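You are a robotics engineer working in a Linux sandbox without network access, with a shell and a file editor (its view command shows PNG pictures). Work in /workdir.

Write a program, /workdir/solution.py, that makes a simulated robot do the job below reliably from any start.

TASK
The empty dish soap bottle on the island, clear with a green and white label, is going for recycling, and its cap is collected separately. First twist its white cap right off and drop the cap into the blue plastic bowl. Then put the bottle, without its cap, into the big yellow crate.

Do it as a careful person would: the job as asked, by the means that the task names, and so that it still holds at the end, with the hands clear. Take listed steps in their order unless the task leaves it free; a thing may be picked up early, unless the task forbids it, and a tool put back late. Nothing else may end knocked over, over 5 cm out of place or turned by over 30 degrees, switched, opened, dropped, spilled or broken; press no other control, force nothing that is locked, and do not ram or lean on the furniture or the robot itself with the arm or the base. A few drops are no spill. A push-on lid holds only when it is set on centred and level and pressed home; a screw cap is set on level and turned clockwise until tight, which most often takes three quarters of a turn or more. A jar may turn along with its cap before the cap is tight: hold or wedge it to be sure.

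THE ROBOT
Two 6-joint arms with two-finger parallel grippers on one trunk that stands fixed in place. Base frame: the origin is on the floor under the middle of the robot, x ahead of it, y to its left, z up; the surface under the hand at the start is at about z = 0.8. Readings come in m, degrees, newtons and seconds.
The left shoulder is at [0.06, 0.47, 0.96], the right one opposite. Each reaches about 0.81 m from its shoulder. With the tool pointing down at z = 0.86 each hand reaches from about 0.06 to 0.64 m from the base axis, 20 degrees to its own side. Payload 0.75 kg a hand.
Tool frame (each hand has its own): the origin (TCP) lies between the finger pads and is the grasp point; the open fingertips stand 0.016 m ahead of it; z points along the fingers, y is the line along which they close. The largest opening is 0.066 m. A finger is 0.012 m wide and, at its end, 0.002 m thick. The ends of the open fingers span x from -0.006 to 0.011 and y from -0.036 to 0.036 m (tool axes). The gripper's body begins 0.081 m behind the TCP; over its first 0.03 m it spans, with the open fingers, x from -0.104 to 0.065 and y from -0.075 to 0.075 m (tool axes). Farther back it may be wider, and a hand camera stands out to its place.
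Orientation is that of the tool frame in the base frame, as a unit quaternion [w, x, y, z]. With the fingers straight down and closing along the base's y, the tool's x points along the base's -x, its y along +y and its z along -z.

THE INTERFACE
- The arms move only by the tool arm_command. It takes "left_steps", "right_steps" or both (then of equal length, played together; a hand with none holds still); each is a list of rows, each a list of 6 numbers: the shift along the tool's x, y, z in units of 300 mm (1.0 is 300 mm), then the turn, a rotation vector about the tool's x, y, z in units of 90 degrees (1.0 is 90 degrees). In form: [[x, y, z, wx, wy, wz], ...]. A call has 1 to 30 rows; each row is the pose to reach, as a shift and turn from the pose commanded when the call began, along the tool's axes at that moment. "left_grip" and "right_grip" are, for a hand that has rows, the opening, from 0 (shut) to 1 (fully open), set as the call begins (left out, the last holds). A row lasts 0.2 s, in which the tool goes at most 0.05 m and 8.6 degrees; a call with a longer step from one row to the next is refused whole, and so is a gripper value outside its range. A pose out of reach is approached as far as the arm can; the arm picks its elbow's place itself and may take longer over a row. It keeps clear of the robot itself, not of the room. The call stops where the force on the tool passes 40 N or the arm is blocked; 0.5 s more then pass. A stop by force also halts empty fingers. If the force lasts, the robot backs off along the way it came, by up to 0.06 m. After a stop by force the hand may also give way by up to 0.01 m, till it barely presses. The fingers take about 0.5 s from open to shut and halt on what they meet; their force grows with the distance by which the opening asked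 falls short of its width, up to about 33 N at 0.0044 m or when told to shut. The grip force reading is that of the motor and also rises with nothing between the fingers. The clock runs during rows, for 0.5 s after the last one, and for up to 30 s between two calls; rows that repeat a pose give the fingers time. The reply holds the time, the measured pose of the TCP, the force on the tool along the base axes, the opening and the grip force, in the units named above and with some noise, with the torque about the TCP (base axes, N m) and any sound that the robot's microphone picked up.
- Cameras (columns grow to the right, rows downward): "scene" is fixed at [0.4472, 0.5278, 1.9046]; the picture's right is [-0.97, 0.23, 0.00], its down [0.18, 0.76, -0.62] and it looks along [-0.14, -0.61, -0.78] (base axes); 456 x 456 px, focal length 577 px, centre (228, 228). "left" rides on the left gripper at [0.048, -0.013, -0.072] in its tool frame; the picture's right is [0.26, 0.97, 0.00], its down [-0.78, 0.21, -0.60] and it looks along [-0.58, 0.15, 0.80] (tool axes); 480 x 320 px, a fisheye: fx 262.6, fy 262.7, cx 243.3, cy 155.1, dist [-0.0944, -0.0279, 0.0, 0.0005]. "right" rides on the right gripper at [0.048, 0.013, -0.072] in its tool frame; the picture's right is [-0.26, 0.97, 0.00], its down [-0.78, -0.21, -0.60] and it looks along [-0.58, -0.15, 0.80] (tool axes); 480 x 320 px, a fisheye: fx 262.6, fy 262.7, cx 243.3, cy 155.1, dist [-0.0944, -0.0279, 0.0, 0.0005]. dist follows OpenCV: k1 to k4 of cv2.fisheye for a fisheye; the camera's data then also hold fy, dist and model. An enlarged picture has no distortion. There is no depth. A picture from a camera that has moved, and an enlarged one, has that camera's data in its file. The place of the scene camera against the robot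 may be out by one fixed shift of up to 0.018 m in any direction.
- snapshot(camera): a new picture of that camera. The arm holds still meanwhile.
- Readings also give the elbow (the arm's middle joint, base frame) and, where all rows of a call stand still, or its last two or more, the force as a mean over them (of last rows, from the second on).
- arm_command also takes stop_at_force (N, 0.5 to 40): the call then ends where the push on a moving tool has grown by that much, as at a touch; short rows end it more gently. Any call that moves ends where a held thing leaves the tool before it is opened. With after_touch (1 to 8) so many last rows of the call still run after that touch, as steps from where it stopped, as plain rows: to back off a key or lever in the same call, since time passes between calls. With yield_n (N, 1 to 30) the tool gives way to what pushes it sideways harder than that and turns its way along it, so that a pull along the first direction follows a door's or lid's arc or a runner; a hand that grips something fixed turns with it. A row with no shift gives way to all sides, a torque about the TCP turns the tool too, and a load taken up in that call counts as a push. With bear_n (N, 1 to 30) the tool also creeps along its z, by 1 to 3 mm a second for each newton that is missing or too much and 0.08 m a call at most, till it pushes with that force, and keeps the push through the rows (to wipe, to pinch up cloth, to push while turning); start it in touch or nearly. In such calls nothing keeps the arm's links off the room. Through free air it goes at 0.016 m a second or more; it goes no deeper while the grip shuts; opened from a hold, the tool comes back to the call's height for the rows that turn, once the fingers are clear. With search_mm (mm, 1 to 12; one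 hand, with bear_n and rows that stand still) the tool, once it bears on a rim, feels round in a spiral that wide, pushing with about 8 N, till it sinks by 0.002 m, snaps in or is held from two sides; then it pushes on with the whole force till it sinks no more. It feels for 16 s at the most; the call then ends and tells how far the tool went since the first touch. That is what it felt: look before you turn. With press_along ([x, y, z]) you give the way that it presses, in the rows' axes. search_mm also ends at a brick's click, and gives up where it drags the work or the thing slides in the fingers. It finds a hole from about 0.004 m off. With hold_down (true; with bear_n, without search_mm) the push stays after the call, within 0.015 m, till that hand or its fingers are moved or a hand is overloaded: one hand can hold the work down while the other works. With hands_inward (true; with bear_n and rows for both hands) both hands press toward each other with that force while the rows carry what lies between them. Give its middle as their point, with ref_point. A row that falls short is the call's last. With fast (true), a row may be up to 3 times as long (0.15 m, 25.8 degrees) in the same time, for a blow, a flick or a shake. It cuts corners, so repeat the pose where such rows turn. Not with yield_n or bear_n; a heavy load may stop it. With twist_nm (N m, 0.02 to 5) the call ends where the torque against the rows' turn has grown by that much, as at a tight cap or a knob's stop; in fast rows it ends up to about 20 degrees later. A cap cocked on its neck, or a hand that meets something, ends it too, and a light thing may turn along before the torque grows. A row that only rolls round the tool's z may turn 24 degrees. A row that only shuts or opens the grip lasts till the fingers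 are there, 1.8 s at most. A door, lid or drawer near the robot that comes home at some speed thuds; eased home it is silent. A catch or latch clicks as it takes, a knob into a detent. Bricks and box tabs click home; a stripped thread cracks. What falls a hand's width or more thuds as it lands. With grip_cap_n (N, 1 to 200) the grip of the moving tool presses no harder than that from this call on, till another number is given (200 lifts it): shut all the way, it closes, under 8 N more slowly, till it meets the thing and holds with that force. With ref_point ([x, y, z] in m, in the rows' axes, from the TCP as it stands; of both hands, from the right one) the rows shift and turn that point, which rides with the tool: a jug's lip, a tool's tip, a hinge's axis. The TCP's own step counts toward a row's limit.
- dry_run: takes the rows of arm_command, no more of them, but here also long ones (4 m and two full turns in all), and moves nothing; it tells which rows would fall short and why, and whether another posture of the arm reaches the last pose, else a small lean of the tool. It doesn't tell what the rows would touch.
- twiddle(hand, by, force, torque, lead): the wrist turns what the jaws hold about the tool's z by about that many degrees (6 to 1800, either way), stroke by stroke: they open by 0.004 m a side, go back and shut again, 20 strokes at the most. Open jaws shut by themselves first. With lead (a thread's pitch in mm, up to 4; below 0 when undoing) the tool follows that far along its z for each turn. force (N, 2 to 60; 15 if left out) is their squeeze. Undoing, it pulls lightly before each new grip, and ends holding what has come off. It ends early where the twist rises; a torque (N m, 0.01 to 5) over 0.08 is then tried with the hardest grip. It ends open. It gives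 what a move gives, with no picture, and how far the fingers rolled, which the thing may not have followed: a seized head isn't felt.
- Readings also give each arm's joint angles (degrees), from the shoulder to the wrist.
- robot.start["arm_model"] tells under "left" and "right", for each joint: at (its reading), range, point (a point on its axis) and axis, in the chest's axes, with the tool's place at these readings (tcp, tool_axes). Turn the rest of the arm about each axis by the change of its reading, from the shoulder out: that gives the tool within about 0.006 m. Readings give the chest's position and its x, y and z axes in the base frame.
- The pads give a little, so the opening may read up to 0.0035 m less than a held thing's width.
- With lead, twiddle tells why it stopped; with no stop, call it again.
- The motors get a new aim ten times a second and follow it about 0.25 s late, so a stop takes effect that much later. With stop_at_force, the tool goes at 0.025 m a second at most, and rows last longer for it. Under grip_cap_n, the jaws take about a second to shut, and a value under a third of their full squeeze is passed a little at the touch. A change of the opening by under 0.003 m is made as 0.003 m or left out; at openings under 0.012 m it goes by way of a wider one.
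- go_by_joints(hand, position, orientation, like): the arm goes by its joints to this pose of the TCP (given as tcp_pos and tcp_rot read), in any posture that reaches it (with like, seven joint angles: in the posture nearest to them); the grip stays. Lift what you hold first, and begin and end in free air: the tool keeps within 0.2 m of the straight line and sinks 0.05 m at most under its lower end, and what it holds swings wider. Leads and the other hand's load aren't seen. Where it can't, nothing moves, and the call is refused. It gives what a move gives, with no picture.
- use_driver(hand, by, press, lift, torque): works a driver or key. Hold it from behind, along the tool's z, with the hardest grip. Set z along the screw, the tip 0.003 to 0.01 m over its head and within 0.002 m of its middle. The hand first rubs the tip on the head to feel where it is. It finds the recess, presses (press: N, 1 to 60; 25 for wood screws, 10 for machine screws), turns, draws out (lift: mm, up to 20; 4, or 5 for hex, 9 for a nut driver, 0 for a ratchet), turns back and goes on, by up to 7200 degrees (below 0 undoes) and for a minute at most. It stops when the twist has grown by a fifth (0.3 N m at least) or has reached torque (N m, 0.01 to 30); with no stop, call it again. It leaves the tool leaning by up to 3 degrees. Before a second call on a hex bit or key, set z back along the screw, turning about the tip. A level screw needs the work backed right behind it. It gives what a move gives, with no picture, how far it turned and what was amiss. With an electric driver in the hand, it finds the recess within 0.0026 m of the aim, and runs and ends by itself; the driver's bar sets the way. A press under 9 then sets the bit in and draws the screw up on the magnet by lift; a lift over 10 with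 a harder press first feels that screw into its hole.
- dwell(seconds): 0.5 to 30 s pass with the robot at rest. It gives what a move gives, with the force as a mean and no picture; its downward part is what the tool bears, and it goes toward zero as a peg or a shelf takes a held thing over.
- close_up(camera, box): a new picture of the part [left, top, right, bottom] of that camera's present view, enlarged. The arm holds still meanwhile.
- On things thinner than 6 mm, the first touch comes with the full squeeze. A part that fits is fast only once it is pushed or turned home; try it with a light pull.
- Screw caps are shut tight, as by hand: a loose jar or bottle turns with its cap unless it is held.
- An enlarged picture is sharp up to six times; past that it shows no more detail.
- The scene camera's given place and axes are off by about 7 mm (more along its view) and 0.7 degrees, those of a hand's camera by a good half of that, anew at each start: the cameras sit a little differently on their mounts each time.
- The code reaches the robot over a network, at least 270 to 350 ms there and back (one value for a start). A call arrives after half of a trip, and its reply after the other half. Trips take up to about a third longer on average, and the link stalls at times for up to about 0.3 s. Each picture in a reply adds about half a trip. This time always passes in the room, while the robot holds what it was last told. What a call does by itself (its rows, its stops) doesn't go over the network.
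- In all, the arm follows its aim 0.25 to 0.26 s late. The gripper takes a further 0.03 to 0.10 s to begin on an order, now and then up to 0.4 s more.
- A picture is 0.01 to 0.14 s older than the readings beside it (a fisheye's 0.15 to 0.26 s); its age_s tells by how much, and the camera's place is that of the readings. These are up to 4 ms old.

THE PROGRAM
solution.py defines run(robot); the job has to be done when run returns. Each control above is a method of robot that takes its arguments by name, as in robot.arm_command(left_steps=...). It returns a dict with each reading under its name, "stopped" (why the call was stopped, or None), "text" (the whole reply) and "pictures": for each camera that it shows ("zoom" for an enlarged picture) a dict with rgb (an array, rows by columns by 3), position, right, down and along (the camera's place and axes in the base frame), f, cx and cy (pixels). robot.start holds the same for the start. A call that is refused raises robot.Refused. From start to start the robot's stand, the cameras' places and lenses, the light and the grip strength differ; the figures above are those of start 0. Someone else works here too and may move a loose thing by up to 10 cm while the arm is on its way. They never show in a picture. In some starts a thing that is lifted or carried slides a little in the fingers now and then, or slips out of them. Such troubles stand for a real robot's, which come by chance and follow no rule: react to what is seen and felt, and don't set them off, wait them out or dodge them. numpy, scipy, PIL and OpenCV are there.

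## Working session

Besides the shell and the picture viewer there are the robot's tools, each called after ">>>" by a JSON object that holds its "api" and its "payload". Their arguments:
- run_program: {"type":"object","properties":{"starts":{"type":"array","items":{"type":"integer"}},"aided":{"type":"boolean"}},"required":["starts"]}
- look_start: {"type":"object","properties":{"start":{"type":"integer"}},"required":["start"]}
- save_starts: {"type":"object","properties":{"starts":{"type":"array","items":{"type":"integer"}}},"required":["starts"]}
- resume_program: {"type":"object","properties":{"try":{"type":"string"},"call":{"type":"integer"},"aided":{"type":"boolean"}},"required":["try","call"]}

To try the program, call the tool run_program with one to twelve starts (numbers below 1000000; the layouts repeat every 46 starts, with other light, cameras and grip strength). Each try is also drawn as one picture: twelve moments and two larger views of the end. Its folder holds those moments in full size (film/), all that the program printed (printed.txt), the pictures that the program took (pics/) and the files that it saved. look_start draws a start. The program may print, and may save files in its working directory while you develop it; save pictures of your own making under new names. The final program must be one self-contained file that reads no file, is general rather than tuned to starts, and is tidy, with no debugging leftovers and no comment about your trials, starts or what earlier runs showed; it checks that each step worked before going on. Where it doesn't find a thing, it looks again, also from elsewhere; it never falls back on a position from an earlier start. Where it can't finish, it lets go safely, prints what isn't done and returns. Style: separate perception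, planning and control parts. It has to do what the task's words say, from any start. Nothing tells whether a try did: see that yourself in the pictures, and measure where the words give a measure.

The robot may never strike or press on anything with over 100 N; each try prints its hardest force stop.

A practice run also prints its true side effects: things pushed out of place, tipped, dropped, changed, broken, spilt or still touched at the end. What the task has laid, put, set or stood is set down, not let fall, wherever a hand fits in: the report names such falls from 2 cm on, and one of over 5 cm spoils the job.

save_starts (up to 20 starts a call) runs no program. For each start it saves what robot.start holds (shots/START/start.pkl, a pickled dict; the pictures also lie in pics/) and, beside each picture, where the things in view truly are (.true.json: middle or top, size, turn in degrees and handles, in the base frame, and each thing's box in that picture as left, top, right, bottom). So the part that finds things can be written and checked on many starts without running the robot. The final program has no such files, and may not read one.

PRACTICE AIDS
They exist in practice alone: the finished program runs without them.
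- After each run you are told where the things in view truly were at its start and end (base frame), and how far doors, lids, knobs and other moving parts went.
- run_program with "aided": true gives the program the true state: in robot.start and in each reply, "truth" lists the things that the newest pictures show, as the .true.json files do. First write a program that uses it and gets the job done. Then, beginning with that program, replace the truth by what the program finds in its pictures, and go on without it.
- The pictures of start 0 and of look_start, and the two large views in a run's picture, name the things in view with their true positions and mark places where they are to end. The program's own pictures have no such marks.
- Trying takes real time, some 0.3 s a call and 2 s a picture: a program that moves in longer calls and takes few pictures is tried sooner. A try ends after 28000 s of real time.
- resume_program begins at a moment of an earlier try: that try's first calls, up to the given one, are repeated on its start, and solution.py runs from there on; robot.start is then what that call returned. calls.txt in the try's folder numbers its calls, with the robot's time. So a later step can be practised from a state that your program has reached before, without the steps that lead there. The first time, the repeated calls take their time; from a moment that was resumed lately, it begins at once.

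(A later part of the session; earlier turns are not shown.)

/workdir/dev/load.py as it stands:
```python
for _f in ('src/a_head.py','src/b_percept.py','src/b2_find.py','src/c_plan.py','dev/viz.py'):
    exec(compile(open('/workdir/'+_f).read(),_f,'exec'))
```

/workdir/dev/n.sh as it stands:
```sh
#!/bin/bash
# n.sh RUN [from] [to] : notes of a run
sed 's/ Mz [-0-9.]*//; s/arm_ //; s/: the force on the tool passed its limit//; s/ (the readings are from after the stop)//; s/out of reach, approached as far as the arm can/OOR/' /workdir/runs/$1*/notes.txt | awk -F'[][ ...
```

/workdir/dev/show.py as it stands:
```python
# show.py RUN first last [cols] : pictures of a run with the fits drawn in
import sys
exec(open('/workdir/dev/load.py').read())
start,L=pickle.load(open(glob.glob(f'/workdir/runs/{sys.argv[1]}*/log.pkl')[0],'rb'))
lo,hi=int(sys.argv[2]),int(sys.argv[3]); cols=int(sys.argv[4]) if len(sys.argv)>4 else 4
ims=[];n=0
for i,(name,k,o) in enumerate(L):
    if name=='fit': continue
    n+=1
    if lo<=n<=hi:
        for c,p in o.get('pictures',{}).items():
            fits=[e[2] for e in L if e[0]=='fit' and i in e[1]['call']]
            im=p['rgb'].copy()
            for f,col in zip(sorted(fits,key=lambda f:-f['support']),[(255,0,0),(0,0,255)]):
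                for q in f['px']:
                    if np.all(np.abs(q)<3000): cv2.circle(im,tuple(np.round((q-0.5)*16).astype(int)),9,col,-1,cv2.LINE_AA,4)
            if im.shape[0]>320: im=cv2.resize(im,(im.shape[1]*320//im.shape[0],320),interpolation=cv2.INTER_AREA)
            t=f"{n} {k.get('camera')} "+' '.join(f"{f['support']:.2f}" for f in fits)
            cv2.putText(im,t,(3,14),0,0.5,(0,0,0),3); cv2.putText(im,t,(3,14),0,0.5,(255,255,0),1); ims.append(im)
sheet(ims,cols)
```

```bash
cd /workdir; W=170 dev/n.sh 013_start5 12; echo; W=170 dev/n.sh 013_start7 22; echo; W=250 dev/n.sh 013_start3 44
```

```text
[12]    fit capped_bottle at [ 0.3725 -0.1     0.9262] moved [-0.9  1.4 -0.5] axis [0.9 1. ] sup 0.90 tool [ 2.3  2.7 38.2]
[13] l t=18.9 n 2  [0.3648, -0.088, 0.9329] F [-9.0, 14.8, 2.9] w 0.066 0.0 q [61, 34, 97, -1, -27, 2]  
[14] l t=20.0 n 1  [0.3733, -0.1002, 0.9256] F [-8.8, 15.7, 2.6] w 0.066 0.1 q [61, 36, 93, 0, -25, 1]  
[15]    fit capped_bottle at [ 0.3718 -0.0982  0.9261] moved [-0.7  1.8 -0.2] axis [1.  0.4] sup 0.64 tool [ 0.9  0.3 -2.7]
[16] l t=22.8 n 1 {'left_grip': 0.0} [0.3744, -0.1013, 0.9258] F [-6.8, 10.3, 3.9] w 0.0519 32.1 q [61, 36, 93, 0, -24, 1]  
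[17] r t=25.0 n 7  [0.3466, -0.1318, 1.0986] F [-12.5, -15.1, -12.3] w 0.066 0.0 q [50, 19, 57, 0, 104, 0]  
[18]    fit capped_bottle at [ 0.3636 -0.1023  1.0164] moved [-9.7 -4.8 -0.7] axis [-2.4 -3.6] sup 0.75 tool [-33.3   5.5  82.6]
[19] r t=27.5 n 2  [0.3575, -0.1131, 1.0762] F [3.0, 3.2, 7.0] w 0.066 0.0 q [50, 20, 59, 0, 98, 0]  
[20] r t=28.8 n 2  [0.362, -0.1045, 1.0529] F [3.1, 3.6, 7.4] w 0.066 0.0 q [50, 20, 63, 1, 92, 0]  
[21]    fit capped_bottle at [ 0.3663 -0.1031  1.0149] moved [ 2.7 -0.8 -1.4] axis [-2.1 -2.2] sup 0.73 tool [-1.3 -3.8 38.2]
[22] r t=31.2 n 2  [0.3632, -0.1032, 1.0315] F [0.2, -0.7, 4.5] w 0.066 0.1 q [50, 21, 67, 0, 88, 0]  
[23] r t=32.2 n 1  [0.366, -0.1026, 1.0175] F [2.9, 2.6, 7.6] w 0.066 0.1 q [50, 22, 68, 0, 87, 0]  
[24]    fit capped_bottle at [ 0.3681 -0.1035  1.014 ] moved [ 1.9 -0.4 -0.9] axis [-1.6 -1.9] sup 0.62 tool [-1.6 -2.7  2.8]
[25] r t=35.0 n 1 {'right_grip': 0.0} [0.3674, -0.1045, 1.0143] F [-8.9, -12.8, -1.4] w 0.0304 32.5 q [50, 22, 68, -1, 87, 0]  
[26] r t=38.1 n 11  [0.3679, -0.1026, 1.0168] F [-3.4, -6.0, -0.4] w 0.0303 33.1 q [50, 23, 67, 0, 88, -159]  
[27] r t=39.7 n 1 {'right_grip': 0.66} [0.3678, -0.1025, 1.0169] F [-3.5, -3.6, -3.0] w 0.0433 0.0 q [50, 23, 67, 0, 88, -160]  
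[28] r t=43.4 n 14  [0.367, -0.1021, 1.0157] F [-1.9, -2.3, 2.2] w 0.0433 0.1 q [50, 23, 67, 0, 88, 159]  
[29] r t=44.6 n 1 {'right_grip': 0.0} [0.3679, -0.1023, 1.0158] F [-4.6, -7.8, -0.2] w 0.0299 32.7 q [50, 23, 67, 0, 88, 160]  
[30] r t=49.9 n 22  [0.3672, -0.1028, 1.0177] F [-2.5, -3.9, -0.1] w 0.03 33.4 q [50, 23, 67, 0, 88, -159]  
[31]      T left bottle [0.37, -0.103, 0.907] 1; cap [0.368, -0.102, 1.013] 6
[31]    fit label_outline at [ 0.3732 -0.1021  0.9271] moved [ 1.4 -3.9  1. ] axis [1.  0.7] sup 0.42 tool [-0.   0.3 -1.1]
[32] r t=52.6 n 4  [0.3665, -0.1034, 1.0292] F [-12.3, -15.1, -8.7] w 0.03 33.3 q [50, 23, 64, 0, 91, -160]  
[33]      T left cap [0.368, -0.103, 1.025] 6
[33]    fit label_outline at [ 0.3733 -0.1019  0.9272] moved [ 1.5 -3.8  1.1] axis [0.9 0.9] sup 0.44 tool [-0.1  0.3 -1.2]
[33] rise 0.011499999999999844 None
[34] r t=55.1 n 3  [0.3678, -0.102, 1.0225] F [3.2, 3.9, 6.9] w 0.03 33.3 q [50, 23, 66, 0, 89, -160]  
[35] r t=56.8 n 1 {'right_grip': 0.66} [0.3677, -0.1021, 1.0223] F [-4.2, -5.0, -4.0] w 0.0439 0.1 q [50, 23, 66, 0, 89, -160]  
[36] r t=60.4 n 14  [0.3674, -0.1021, 1.0183] F [-1.6, -2.4, -1.3] w 0.0439 0.0 q [50, 23, 66, 0, 88, 160]  
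[37] r t=61.7 n 1 {'right_grip': 0.0} [0.3682, -0.1026, 1.0184] F [3.5, 4.0, 5.3] w 0.0306 33.2 q [50, 23, 66, 0, 88, 160]  
[38] r t=66.4 n 22  [0.3766, -0.1127, 1.0202] F [-4.1, -3.6, -3.0] w 0.0 25.6 q [49, 23, 66, -2, 89, -82] stopped in row 17 (right hand): the held thing left the tool; th
[39]      T scene bottle [0.373, -0.099, 0.908] 6; cap [0.368, -0.09, 1.012] 6

[22] l t=28.1 n 1  [0.3856, -0.141, 0.9411] F [-8.6, 19.9, 2.8] w 0.066 0.1 q [62, 41, 80, 0, -16, 6]  
[23]    fit capped_bottle at [ 0.3841 -0.1413  0.9215] moved [-1.  -0.1  0. ] axis [6.4 1.3] sup 0.85 tool [19.4  1.2  4.6]
[24] l t=30.9 n 1 {'left_grip': 0.0} [0.3859, -0.1419, 0.9414] F [-5.9, 12.3, 4.5] w 0.0524 32.2 q [62, 41, 80, 1, -15, 6]  
[25] r t=33.5 n 8  [0.3666, -0.1667, 1.0946] F [-9.1, -9.7, -7.1] w 0.066 0.1 q [45, 16, 62, 0, 102, 0]  
[26]    fit capped_bottle at [ 0.3648 -0.1483  1.0159] moved [-29.3  -9.2   3.9] axis [-0.7 -0.7] sup 0.76 tool [-11.9  13.7  78.2]
[27] r t=36.0 n 2  [0.3668, -0.1564, 1.0663] F [6.8, 5.6, 5.8] w 0.066 0.1 q [46, 16, 68, 0, 96, 0]  
[28] r t=37.0 n 1  [0.3641, -0.1502, 1.0519] F [7.6, 6.8, 6.0] w 0.066 0.0 q [46, 16, 70, 0, 93, 0]  
[29]    fit capped_bottle at [ 0.3655 -0.149   1.0153] moved [ 0.6 -0.7 -0.5] axis [-3.  -2.1] sup 0.79 tool [-1.  -1.2 35.8]
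[30] r t=39.2 n 2  [0.3639, -0.1462, 1.023] F [13.8, 13.2, 6.7] w 0.066 0.0 q [47, 16, 76, 0, 87, 0]  
[31] r t=40.2 n 1  [0.3648, -0.1472, 1.0158] F [13.6, 13.9, 3.7] w 0.066 0.0 q [47, 15, 79, -1, 83, 0]  
[32]      T right bottle [0.369, -0.152, 0.907] 0; cap [0.369, -0.152, 1.009] 0
[32]    fit capped_bottle at [ 0.367  -0.1492  1.0141] moved [ 1.5 -0.1 -1.3] axis [-2.7 -1.5] sup 0.70 tool [-0.2 -3.7  1.2]
[33] r t=42.4 n 1 {'right_grip': 0.0} [0.3662, -0.1494, 1.0159] F [13.7, 11.8, 4.0] w 0.0303 32.8 q [47, 14, 80, -1, 83, 0]  
[34] r t=45.3 n 11  [0.3644, -0.1497, 1.0178] F [3.0, 2.9, -6.2] w 0.0299 33.3 q [47, 14, 80, -1, 83, -159]  
[35] r t=46.5 n 1 {'right_grip': 0.66} [0.3649, -0.1502, 1.0181] F [5.3, 6.2, -1.7] w 0.0439 0.1 q [47, 14, 80, -1, 83, -159]  
[36] r t=50.1 n 14  [0.3648, -0.1494, 1.0193] F [9.1, 9.8, 2.5] w 0.0439 0.1 q [47, 14, 80, -1, 83, 160]  
[37] r t=51.3 n 1 {'right_grip': 0.0} [0.3649, -0.1496, 1.0194] F [4.5, 4.4, -0.8] w 0.0303 32.8 q [47, 14, 80, -1, 83, 160]  
[38] r t=56.5 n 22  [0.3638, -0.1497, 1.0221] F [0.6, 0.8, -6.6] w 0.0306 33.0 q [47, 14, 79, -1, 83, -159]  
[39]      T left bottle [0.369, -0.153, 0.907] 2; cap [0.366, -0.151, 1.014] 4
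[39]    fit label_outline at [ 0.3845 -0.146   0.9229] moved [ 0.4 -4.8  1.4] axis [5.6 1.2] sup 0.42 tool [18.1  0.9  6.6]
[40] r t=59.2 n 4  [0.3635, -0.1493, 1.0334] F [-2.1, -2.3, -8.2] w 0.0306 32.8 q [47, 14, 77, -1, 85, -159]  
[41]      T left cap [0.366, -0.151, 1.025] 4
[41]    fit label_outline at [ 0.3826 -0.1401  0.9213] moved [-1.5  1.2 -0.2] axis [5.9 2. ] sup 0.42 tool [21.1  2.2  1. ]
[41] rise 0.011300000000000088 None
[42] r t=61.7 n 3  [0.3642, -0.1498, 1.0257] F [11.1, 11.8, 5.4] w 0.0306 33.4 q [47, 14, 79, -1, 84, -159]  
[43] r t=62.9 n 1 {'right_grip': 0.66} [0.3642, -0.1496, 1.0247] F [10.5, 13.0, 4.9] w 0.0435 0.0 q [47, 14, 79, -1, 83, -159]  
[44] r t=66.5 n 14  [0.364, -0.1504, 1.024] F [4.6, 5.5, -2.1] w 0.0435 0.1 q [47, 14, 79, -1, 83, 160]  
[45] r t=67.7 n 1 {'right_grip': 0.0} [0.364, -0.1506, 1.0241] F [12.3, 13.5, 6.5] w 0.0303 32.8 q [47, 13, 79, -1, 83, 161]  
[46] r t=70.8 n 22  [0.3692, -0.1539, 1.0281] F [-1.3, -1.0, -1.5] w 0.0 26.4 q [46, 13, 79, -1, 83, 24] stopped in row 10 (right hand): the held thing left the tool; the
[47]      T scene bottle [0.354, -0.151, 0.908] 5; cap [0.345, -0.154, 1.012] 5

[44]      T right cap [0.391, 0.132, 0.967] 36
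[44] bowl Container(foot=array([0.385 , 0.1516, 0.8   ]), turn=np.float64(23.590706880517587), support=0.8860969585211736)
[45] r t=74.8 n 3  [0.3871, 0.1338, 0.9234] F [2.9, 4.5, 6.5] w 0.0298 32.9 q [62, 52, 41, 0, 52, 0]  
[46] r t=76.0 n 2  [0.379, 0.1387, 0.8838] F [3.0, 4.2, 5.8] w 0.0298 33.3 q [62, 53, 46, 0, 46, 0]  
[47]      T right cap [0.38, 0.146, 0.877] 36
[47] bowl Container(foot=array([0.391, 0.158, 0.8  ]), turn=np.float64(6.410834129245092), support=0.7822548650513703)
[48] r t=78.6 n 1 {'right_grip': 1.0} [0.3788, 0.139, 0.8826] F [-2.5, -4.9, -1.3] w 0.0657 0.2 q [62, 53, 46, 0, 46, 0]  
[49] r t=80.1 n 3  [0.3651, 0.1149, 0.9337] F [-0.4, 0.2, -7.4] w 0.0657 0.0 q [62, 50, 38, 0, 64, 0]  
[50]      T scene cap [0.39, 0.165, 0.815] 0
```

View /workdir/runs/013_start7/film.png

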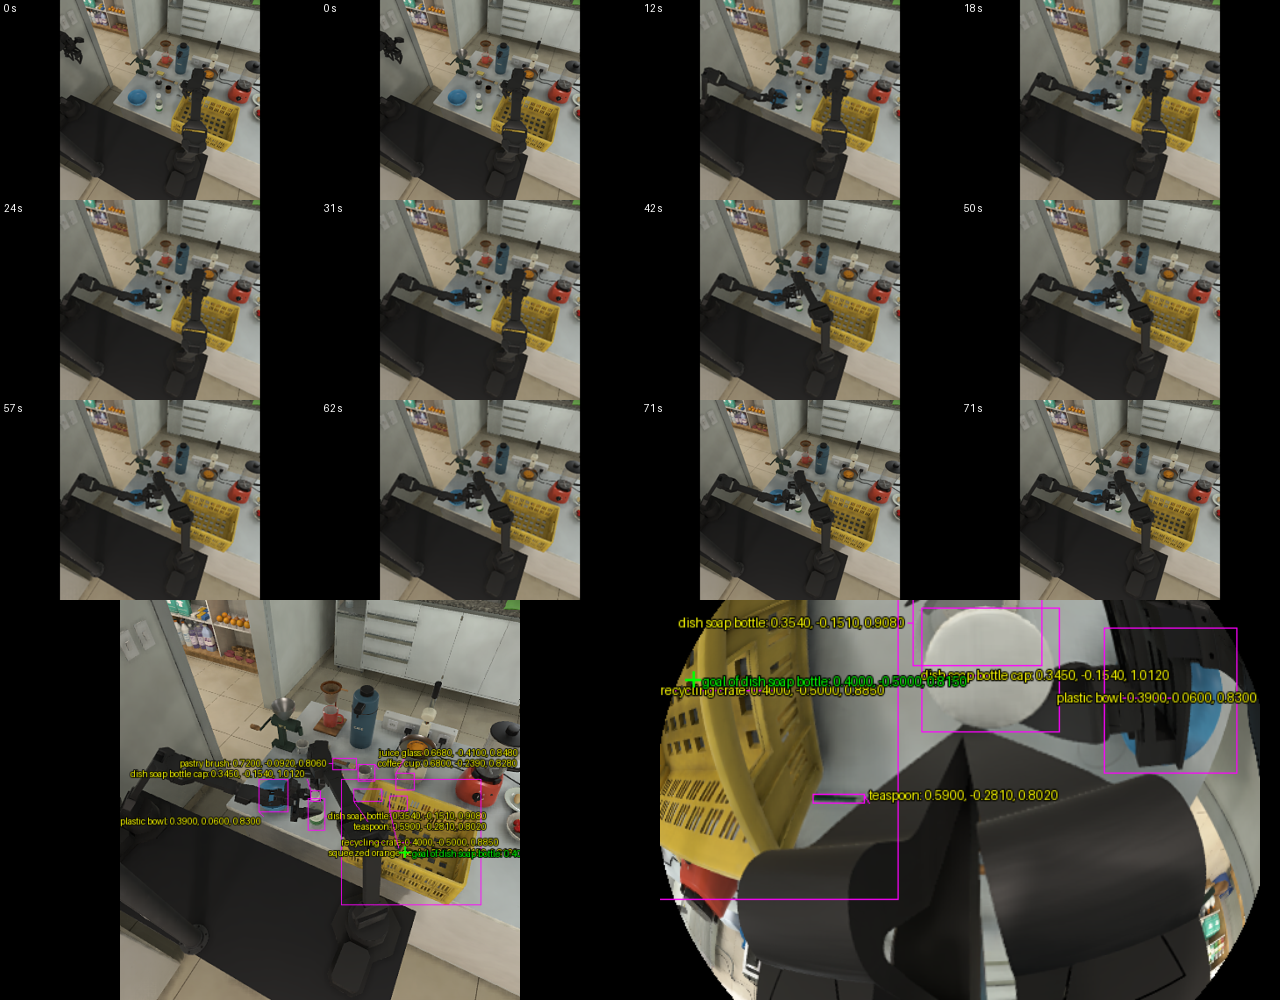

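```bash
cd /workdir && W=190 dev/n.sh 013_start7 3 22; echo; W=150 dev/n.sh 013_start6 57 | grep -v "fit "; echo; for r in 1 4; do W=150 dev/n.sh 013_start$r | grep -v "fit " | tail -9; done
```

```text
[3] l t=6.3 n 20  [0.3029, 0.0219, 1.0295] F [1.6, -5.6, 5.2] w 0.066 0.0 q [62, 5, 99, -1, 35, 0]  
[4]      T left bowl [0.39, 0.06, 0.83] 0
[4]    fit capped_bottle at [ 0.3761 -0.1386  0.9192] moved [-12.   -2.4  -5.8] axis [5.2 2.2] sup 0.81 tool [-58.3 -12.6 198.6]
[5] go_b l t=9.7 n 0 {'position': [0.32279256038042264, -0.03593524110512926, 0.9511803260680712], 'orientation': [np.float64(0.5007820199780212), np.float64(0.37764313767920843), np.float64
[6]    fit capped_bottle at [ 0.3904 -0.1363  0.9168] moved [14.3  2.2 -2.4] axis [6.2 0.5] sup 0.86 tool [ -3.4  13.  124.3]
[7] l t=11.9 n 2  [0.338, -0.0551, 0.9382] F [-6.5, 14.4, 3.2] w 0.066 0.1 q [62, 26, 107, 0, -26, 6]  
[8] l t=13.1 n 2  [0.3556, -0.0747, 0.9386] F [-8.7, 15.1, 2.6] w 0.066 0.0 q [62, 29, 100, 0, -22, 6]  
[9]    fit capped_bottle at [ 0.3881 -0.139   0.9197] moved [-2.3 -2.7  2.8] axis [6.2 1.2] sup 0.76 tool [-3.2 -2.3 74.8]
[10] l t=15.1 n 2  [0.3659, -0.0924, 0.9332] F [-8.8, 15.3, 1.9] w 0.066 0.0 q [62, 33, 95, 0, -21, 6]  
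[11] l t=16.3 n 1  [0.3722, -0.1051, 0.9315] F [-8.3, 15.0, 4.3] w 0.066 0.0 q [62, 36, 91, 0, -20, 6]  
[12]    fit capped_bottle at [ 0.3873 -0.1405  0.9209] moved [-0.8 -1.4  1.2] axis [6.2 1.4] sup 0.81 tool [-1.  -2.8 39.7]
[13] l t=18.4 n 2  [0.381, -0.1267, 0.9258] F [-10.4, 16.1, 3.4] w 0.066 0.0 q [62, 40, 84, -1, -18, 7]  
[14] l t=19.4 n 1  [0.3898, -0.1389, 0.9198] F [-8.5, 19.3, 3.1] w 0.066 0.0 q [62, 43, 80, 0, -16, 6]  
[15]    fit capped_bottle at [ 0.3867 -0.1406  0.922 ] moved [-0.7 -0.1  1.2] axis [6.3 1.5] sup 0.86 tool [-1.4 -3.7 -0.8]
[16] l t=21.6 n 2  [0.3746, -0.123, 0.9089] F [10.9, -18.7, -7.3] w 0.066 0.2 q [62, 40, 86, 0, -18, 6]  
[17] l t=22.6 n 1  [0.3787, -0.1315, 0.9264] F [-5.2, 10.5, -2.4] w 0.066 0.0 q [62, 40, 83, 1, -17, 6]  
[18] l t=23.6 n 1  [0.3871, -0.1412, 0.9343] F [-10.6, 18.0, 2.5] w 0.066 0.0 q [62, 42, 79, -1, -16, 7]  
[19]    fit capped_bottle at [ 0.385  -0.1411  0.9215] moved [-1.6 -0.6 -0.6] axis [6.3 1.3] sup 0.86 tool [12.9 -0.1  2.1]
[20] l t=25.9 n 2  [0.377, -0.121, 0.9046] F [10.4, -17.8, -7.8] w 0.066 0.0 q [62, 41, 86, 0, -18, 7]  
[21] l t=27.1 n 1  [0.3789, -0.1296, 0.9191] F [-4.0, 7.9, -3.7] w 0.066 0.0 q [62, 41, 84, 0, -17, 7]  
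[22] l t=28.1 n 1  [0.3856, -0.141, 0.9411] F [-8.6, 19.9, 2.8] w 0.066 0.1 q [62, 41, 80, 0, -16, 6]  

[57] r t=91.4 n 3  [0.3763, 0.1277, 0.9374] F [0.9, 2.7, -7.4] w 0.0659 0.0 q [62, 50, 41, 0, 57, 0]  
[58]      T right cap [0.386, 0.153, 0.815] 0
[58] bowl Container(foot=array([0.3954, 0.1626, 0.8   ]), turn=np.float64(7.01934780631372), support=0.9199832765792666)
[59] r t=94.0 n 5  [0.3575, 0.0915, 1.0835] F [3.7, 9.1, -3.3] w 0.0659 0.0 q [62, 33, 46, 0, 61, 0]  
[62] r t=97.7 n 7  [0.3277, -0.1202, 1.0851] F [10.8, 16.4, 5.2] w 0.0659 0.0 q [52, 5, 81, 0, 78, 0]  
[64] r t=100.0 n 2  [0.3378, -0.1035, 1.061] F [11.7, 14.1, 5.3] w 0.0659 0.0 q [53, 2, 92, 0, 59, -2]  
[65] r t=101.3 n 2  [0.3468, -0.0851, 1.0458] F [10.5, 14.1, 3.4] w 0.0659 0.1 q [53, 2, 98, 0, 44, -5]  
[67] r t=103.3 n 2  [0.3505, -0.0773, 1.0397] F [-3.7, -5.5, 1.9] w 0.0659 0.0 q [54, 3, 99, 0, 42, -5]  
[68] r t=104.5 n 2  [0.3569, -0.0681, 1.0127] F [-8.2, -13.5, -2.4] w 0.0659 0.2 q [54, 7, 97, 0, 41, -4]  
[70] r t=106.7 n 2  [0.3637, -0.0565, 0.9973] F [-9.9, -12.6, -2.8] w 0.0659 0.1 q [54, 10, 96, 0, 39, -4]  
[71] r t=107.8 n 1  [0.3704, -0.0494, 0.9878] F [-9.2, -12.3, -2.6] w 0.0659 0.1 q [54, 12, 96, 0, 37, -4]  
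[73] r t=109.8 n 1 {'right_grip': 0.0} [0.3712, -0.0482, 0.989] F [-7.6, -10.2, 0.2] w 0.0348 32.6 q [54, 12, 95, 0, 37, -4]  
[75] held 0.1881231267919667
[76] r t=113.5 n 4  [0.373, -0.0472, 1.0103] F [-0.8, -4.6, -9.3] w 0.0342 33.3 q [54, 12, 90, 0, 44, -4]  
[77]      T right bottle [0.368, -0.054, 0.928] 3
[77] held 0.18759508742083794
[78] r t=116.5 n 6  [0.355, -0.0714, 1.2172] F [-10.0, -14.6, -16.8] w 0.0342 33.1 q [54, 9, 56, 0, 78, 0]  
[79]      T right bottle [0.347, -0.072, 1.136] 5
[79] held 0.1896158828018614
[80] r t=120.5 n 12  [0.4071, -0.4126, 1.1974] F [13.2, 2.2, 9.2] w 0.0341 32.9 q [9, -19, 90, 1, 76, 0]  
[81]      T right bottle [0.398, -0.407, 1.116] 6
[81] held 0.18837052040684218
[82] r t=123.2 n 5  [0.3978, -0.4181, 1.0434] F [9.8, 2.1, 4.4] w 0.0341 33.5 q [9, -24, 124, 0, 45, 0]  
[83]      T right bottle [0.391, -0.413, 0.961] 5
[83] held 0.18825670812504744
[84] r t=126.3 n 16 {'stop_at_force': 6} [0.3966, -0.4193, 1.0291] F [-7.6, -1.8, -9.0] w 0.0341 32.8 q [8, -24, 127, 0, 42, -1] stopped in row 7 (rig
[85]      T right bottle [0.391, -0.415, 0.948] 5
[86] r t=128.2 n 1 {'right_grip': 1.0} [0.3967, -0.419, 1.0297] F [-3.9, 1.1, -6.2] w 0.066 0.1 q [8, -24, 127, 1, 42, -1]  
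[87] r t=129.8 n 4  [0.3696, -0.424, 1.064] F [4.0, -1.1, -9.4] w 0.066 0.0 q [8, -30, 124, 0, 52, 0]  
[88] r t=131.3 n 3  [0.3348, -0.429, 1.1513] F [-10.0, -0.5, -10.3] w 0.066 0.0 q [8, -24, 98, 0, 90, 0]  
[89]      T right bottle [0.39, -0.405, 0.918] 0

[80] r t=121.5 n 5  [0.4503, -0.5192, 1.0465] F [9.8, -2.6, 4.5] w 0.033 32.6 q [-7, -14, 115, 0, 44, 0]  
[81]      T right bottle [0.452, -0.521, 0.957] 3
[81] held 0.1932835380229555
[82] r t=124.5 n 17 {'stop_at_force': 6} [0.4483, -0.5182, 1.0323] F [-9.1, -0.3, -6.7] w 0.033 33.4 q [-7, -14, 118, 0, 41, 0] stopped in row 8 (righ
[83]      T right bottle [0.45, -0.52, 0.944] 3
[84] r t=126.3 n 1 {'right_grip': 1.0} [0.4484, -0.5177, 1.0328] F [-7.2, 0.1, -6.1] w 0.066 0.0 q [-7, -14, 118, 0, 41, 0]  
[85] r t=128.0 n 4  [0.4221, -0.5156, 1.0653] F [3.8, -1.6, -9.2] w 0.066 0.1 q [-7, -20, 116, 0, 49, 0]  
[86] r t=129.7 n 3  [0.3862, -0.5111, 1.1555] F [-11.4, 1.6, -10.8] w 0.066 0.1 q [-7, -15, 89, 0, 89, 0]  
[87]      T right bottle [0.45, -0.526, 0.919] 0
[90] r t=128.7 n 5  [0.3927, -0.5127, 1.0467] F [8.1, -3.8, 5.6] w 0.0248 32.7 q [-8, -26, 124, 1, 46, -1]  
[91]      T right bottle [0.396, -0.504, 0.94] 5
[91] held None
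[92] r t=132.0 n 17 {'stop_at_force': 6} [0.3929, -0.5113, 1.0259] F [-3.5, -0.3, -5.2] w 0.0248 32.5 q [-7, -25, 128, -1, 41, 1] stopped in row 9 (ri
[93]      T right bottle [0.397, -0.505, 0.92] 5
[94] r t=134.2 n 1 {'right_grip': 1.0} [0.3913, -0.5103, 1.0252] F [-4.5, 1.2, -4.6] w 0.0659 0.1 q [-7, -25, 128, 0, 42, 0]  
[95] r t=135.8 n 4  [0.3642, -0.507, 1.0582] F [1.5, -1.0, -9.5] w 0.0659 0.0 q [-7, -31, 126, 0, 51, 0]  
[96] r t=137.3 n 3  [0.3301, -0.5028, 1.1446] F [-9.3, 2.9, -12.0] w 0.0659 0.1 q [-7, -25, 100, 0, 89, 0]  
[97]      T right bottle [0.403, -0.498, 0.919] 0
```

```bash
cd /workdir && W=150 dev/n.sh 013_start4 78 91; W=150 dev/n.sh 013_start1 70 80 | grep -v "fit "; python3 dev/show.py 013_start4 80 97 4
```

```text
[78] r t=110.8 n 1  [0.3638, -0.1526, 1.0007] F [-0.9, 1.1, 2.7] w 0.0659 0.0 q [46, -4, 113, 0, 35, -7]  
[79] r t=111.8 n 1  [0.3687, -0.1481, 0.9931] F [1.0, 1.8, 7.8] w 0.0659 0.2 q [46, -2, 113, 0, 33, -7]  
[80]    fit ring_outline at [ 0.3672 -0.1478  0.9965] moved [ 0.1  0.2 -0.2] axis [-3.1  2.2] sup 0.75 tool [-2.2  1.4 -4.1]
[81] r t=114.3 n 1 {'right_grip': 0.0} [0.3692, -0.1475, 0.9916] F [1.7, 0.4, 7.0] w 0.035 32.4 q [46, -2, 113, 0, 32, -7]  
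[82]      T scene bottle [0.371, -0.154, 0.907] 0
[83]    fit ring_outline at [ 0.3681 -0.1492  0.997 ] moved [ 9.1 -8.5 -3.4] axis [-2.9  2.8] sup 0.73 tool [-2.4  0.1 -6. ]
[83] held 0.19086037531754496
[84] r t=119.2 n 5  [0.3684, -0.1478, 1.0131] F [2.2, 2.7, -7.7] w 0.025 32.8 q [46, -2, 109, 0, 40, -7]  
[85]      T right bottle [0.37, -0.153, 0.911] 1
[85]    fit ring_outline at [ 0.3675 -0.151   1.0028] moved [  9.5 -10.1 -19.9] axis [-1.4  8.4] sup 0.70 tool [7.9 0.1 7. ]
[85] held 0.20752411976680604
[86] r t=122.1 n 6  [0.3521, -0.1659, 1.2079] F [-6.4, -5.4, -12.6] w 0.0248 32.9 q [46, -7, 77, 0, 74, -1]  
[87]      T right bottle [0.35, -0.162, 1.105] 5
[87]    fit ring_outline at [ 0.328  -0.1633  1.2182] moved [-13.9  -3.8  -0.5] axis [-0.4  4.3] sup 0.42 tool [  6.   20.5 -15.7]
[87] held None
[88] r t=126.1 n 12  [0.3989, -0.5116, 1.2] F [11.6, -0.5, 9.5] w 0.0248 33.3 q [-8, -21, 91, 2, 76, -1]  
[89]      T right bottle [0.402, -0.501, 1.094] 5
[89]    fit ring_outline at [ 0.3932 -0.5095  1.1889] moved [  4.9  -4.9 -20.2] axis [ 1.2 -1. ] sup 0.65 tool [10.9  1.7  5.3]
[89] held 0.20777841170530864
[90] r t=128.7 n 5  [0.3927, -0.5127, 1.0467] F [8.1, -3.8, 5.6] w 0.0248 32.7 q [-8, -26, 124, 1, 46, -1]  
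[91]      T right bottle [0.396, -0.504, 0.94] 5
[91]    fit ring_outline at [ 0.381  -0.5047  1.0554] moved [-1.4  0.3  0.5] axis [-2.6  3.4] sup 0.43 tool [  4.9   6.4 -15.7]
[91] held None
[71] r t=107.8 n 1 {'right_grip': 0.0} [0.3692, -0.1518, 0.9874] F [-4.2, -5.9, 2.1] w 0.0388 33.1 q [46, -2, 114, 0, 33, 5]  
[73] held 0.18469750895093281
[74] r t=111.3 n 5  [0.3691, -0.1505, 1.0109] F [2.3, 1.5, -10.4] w 0.0388 33.0 q [46, -2, 109, 0, 40, 5]  
[75]      T right bottle [0.372, -0.152, 0.93] 2
[75] held 0.18462958465579554
[76] r t=114.2 n 6  [0.3519, -0.1677, 1.2098] F [-5.6, -3.4, -10.5] w 0.0388 32.8 q [46, -7, 77, 0, 74, 0]  
[77]      T right bottle [0.361, -0.173, 1.13] 3
[77] held 0.18482847996462848
[78] r t=118.2 n 12  [0.4567, -0.5191, 1.1965] F [14.6, -1.3, 8.3] w 0.0359 32.0 q [-8, -10, 82, 2, 75, -1]  
[79]      T right bottle [0.455, -0.521, 1.112] 2
[79] held 0.18915871833584105
[80] r t=121.5 n 5  [0.4503, -0.5192, 1.0465] F [9.8, -2.6, 4.5] w 0.033 32.6 q [-7, -14, 115, 0, 44, 0]  
```

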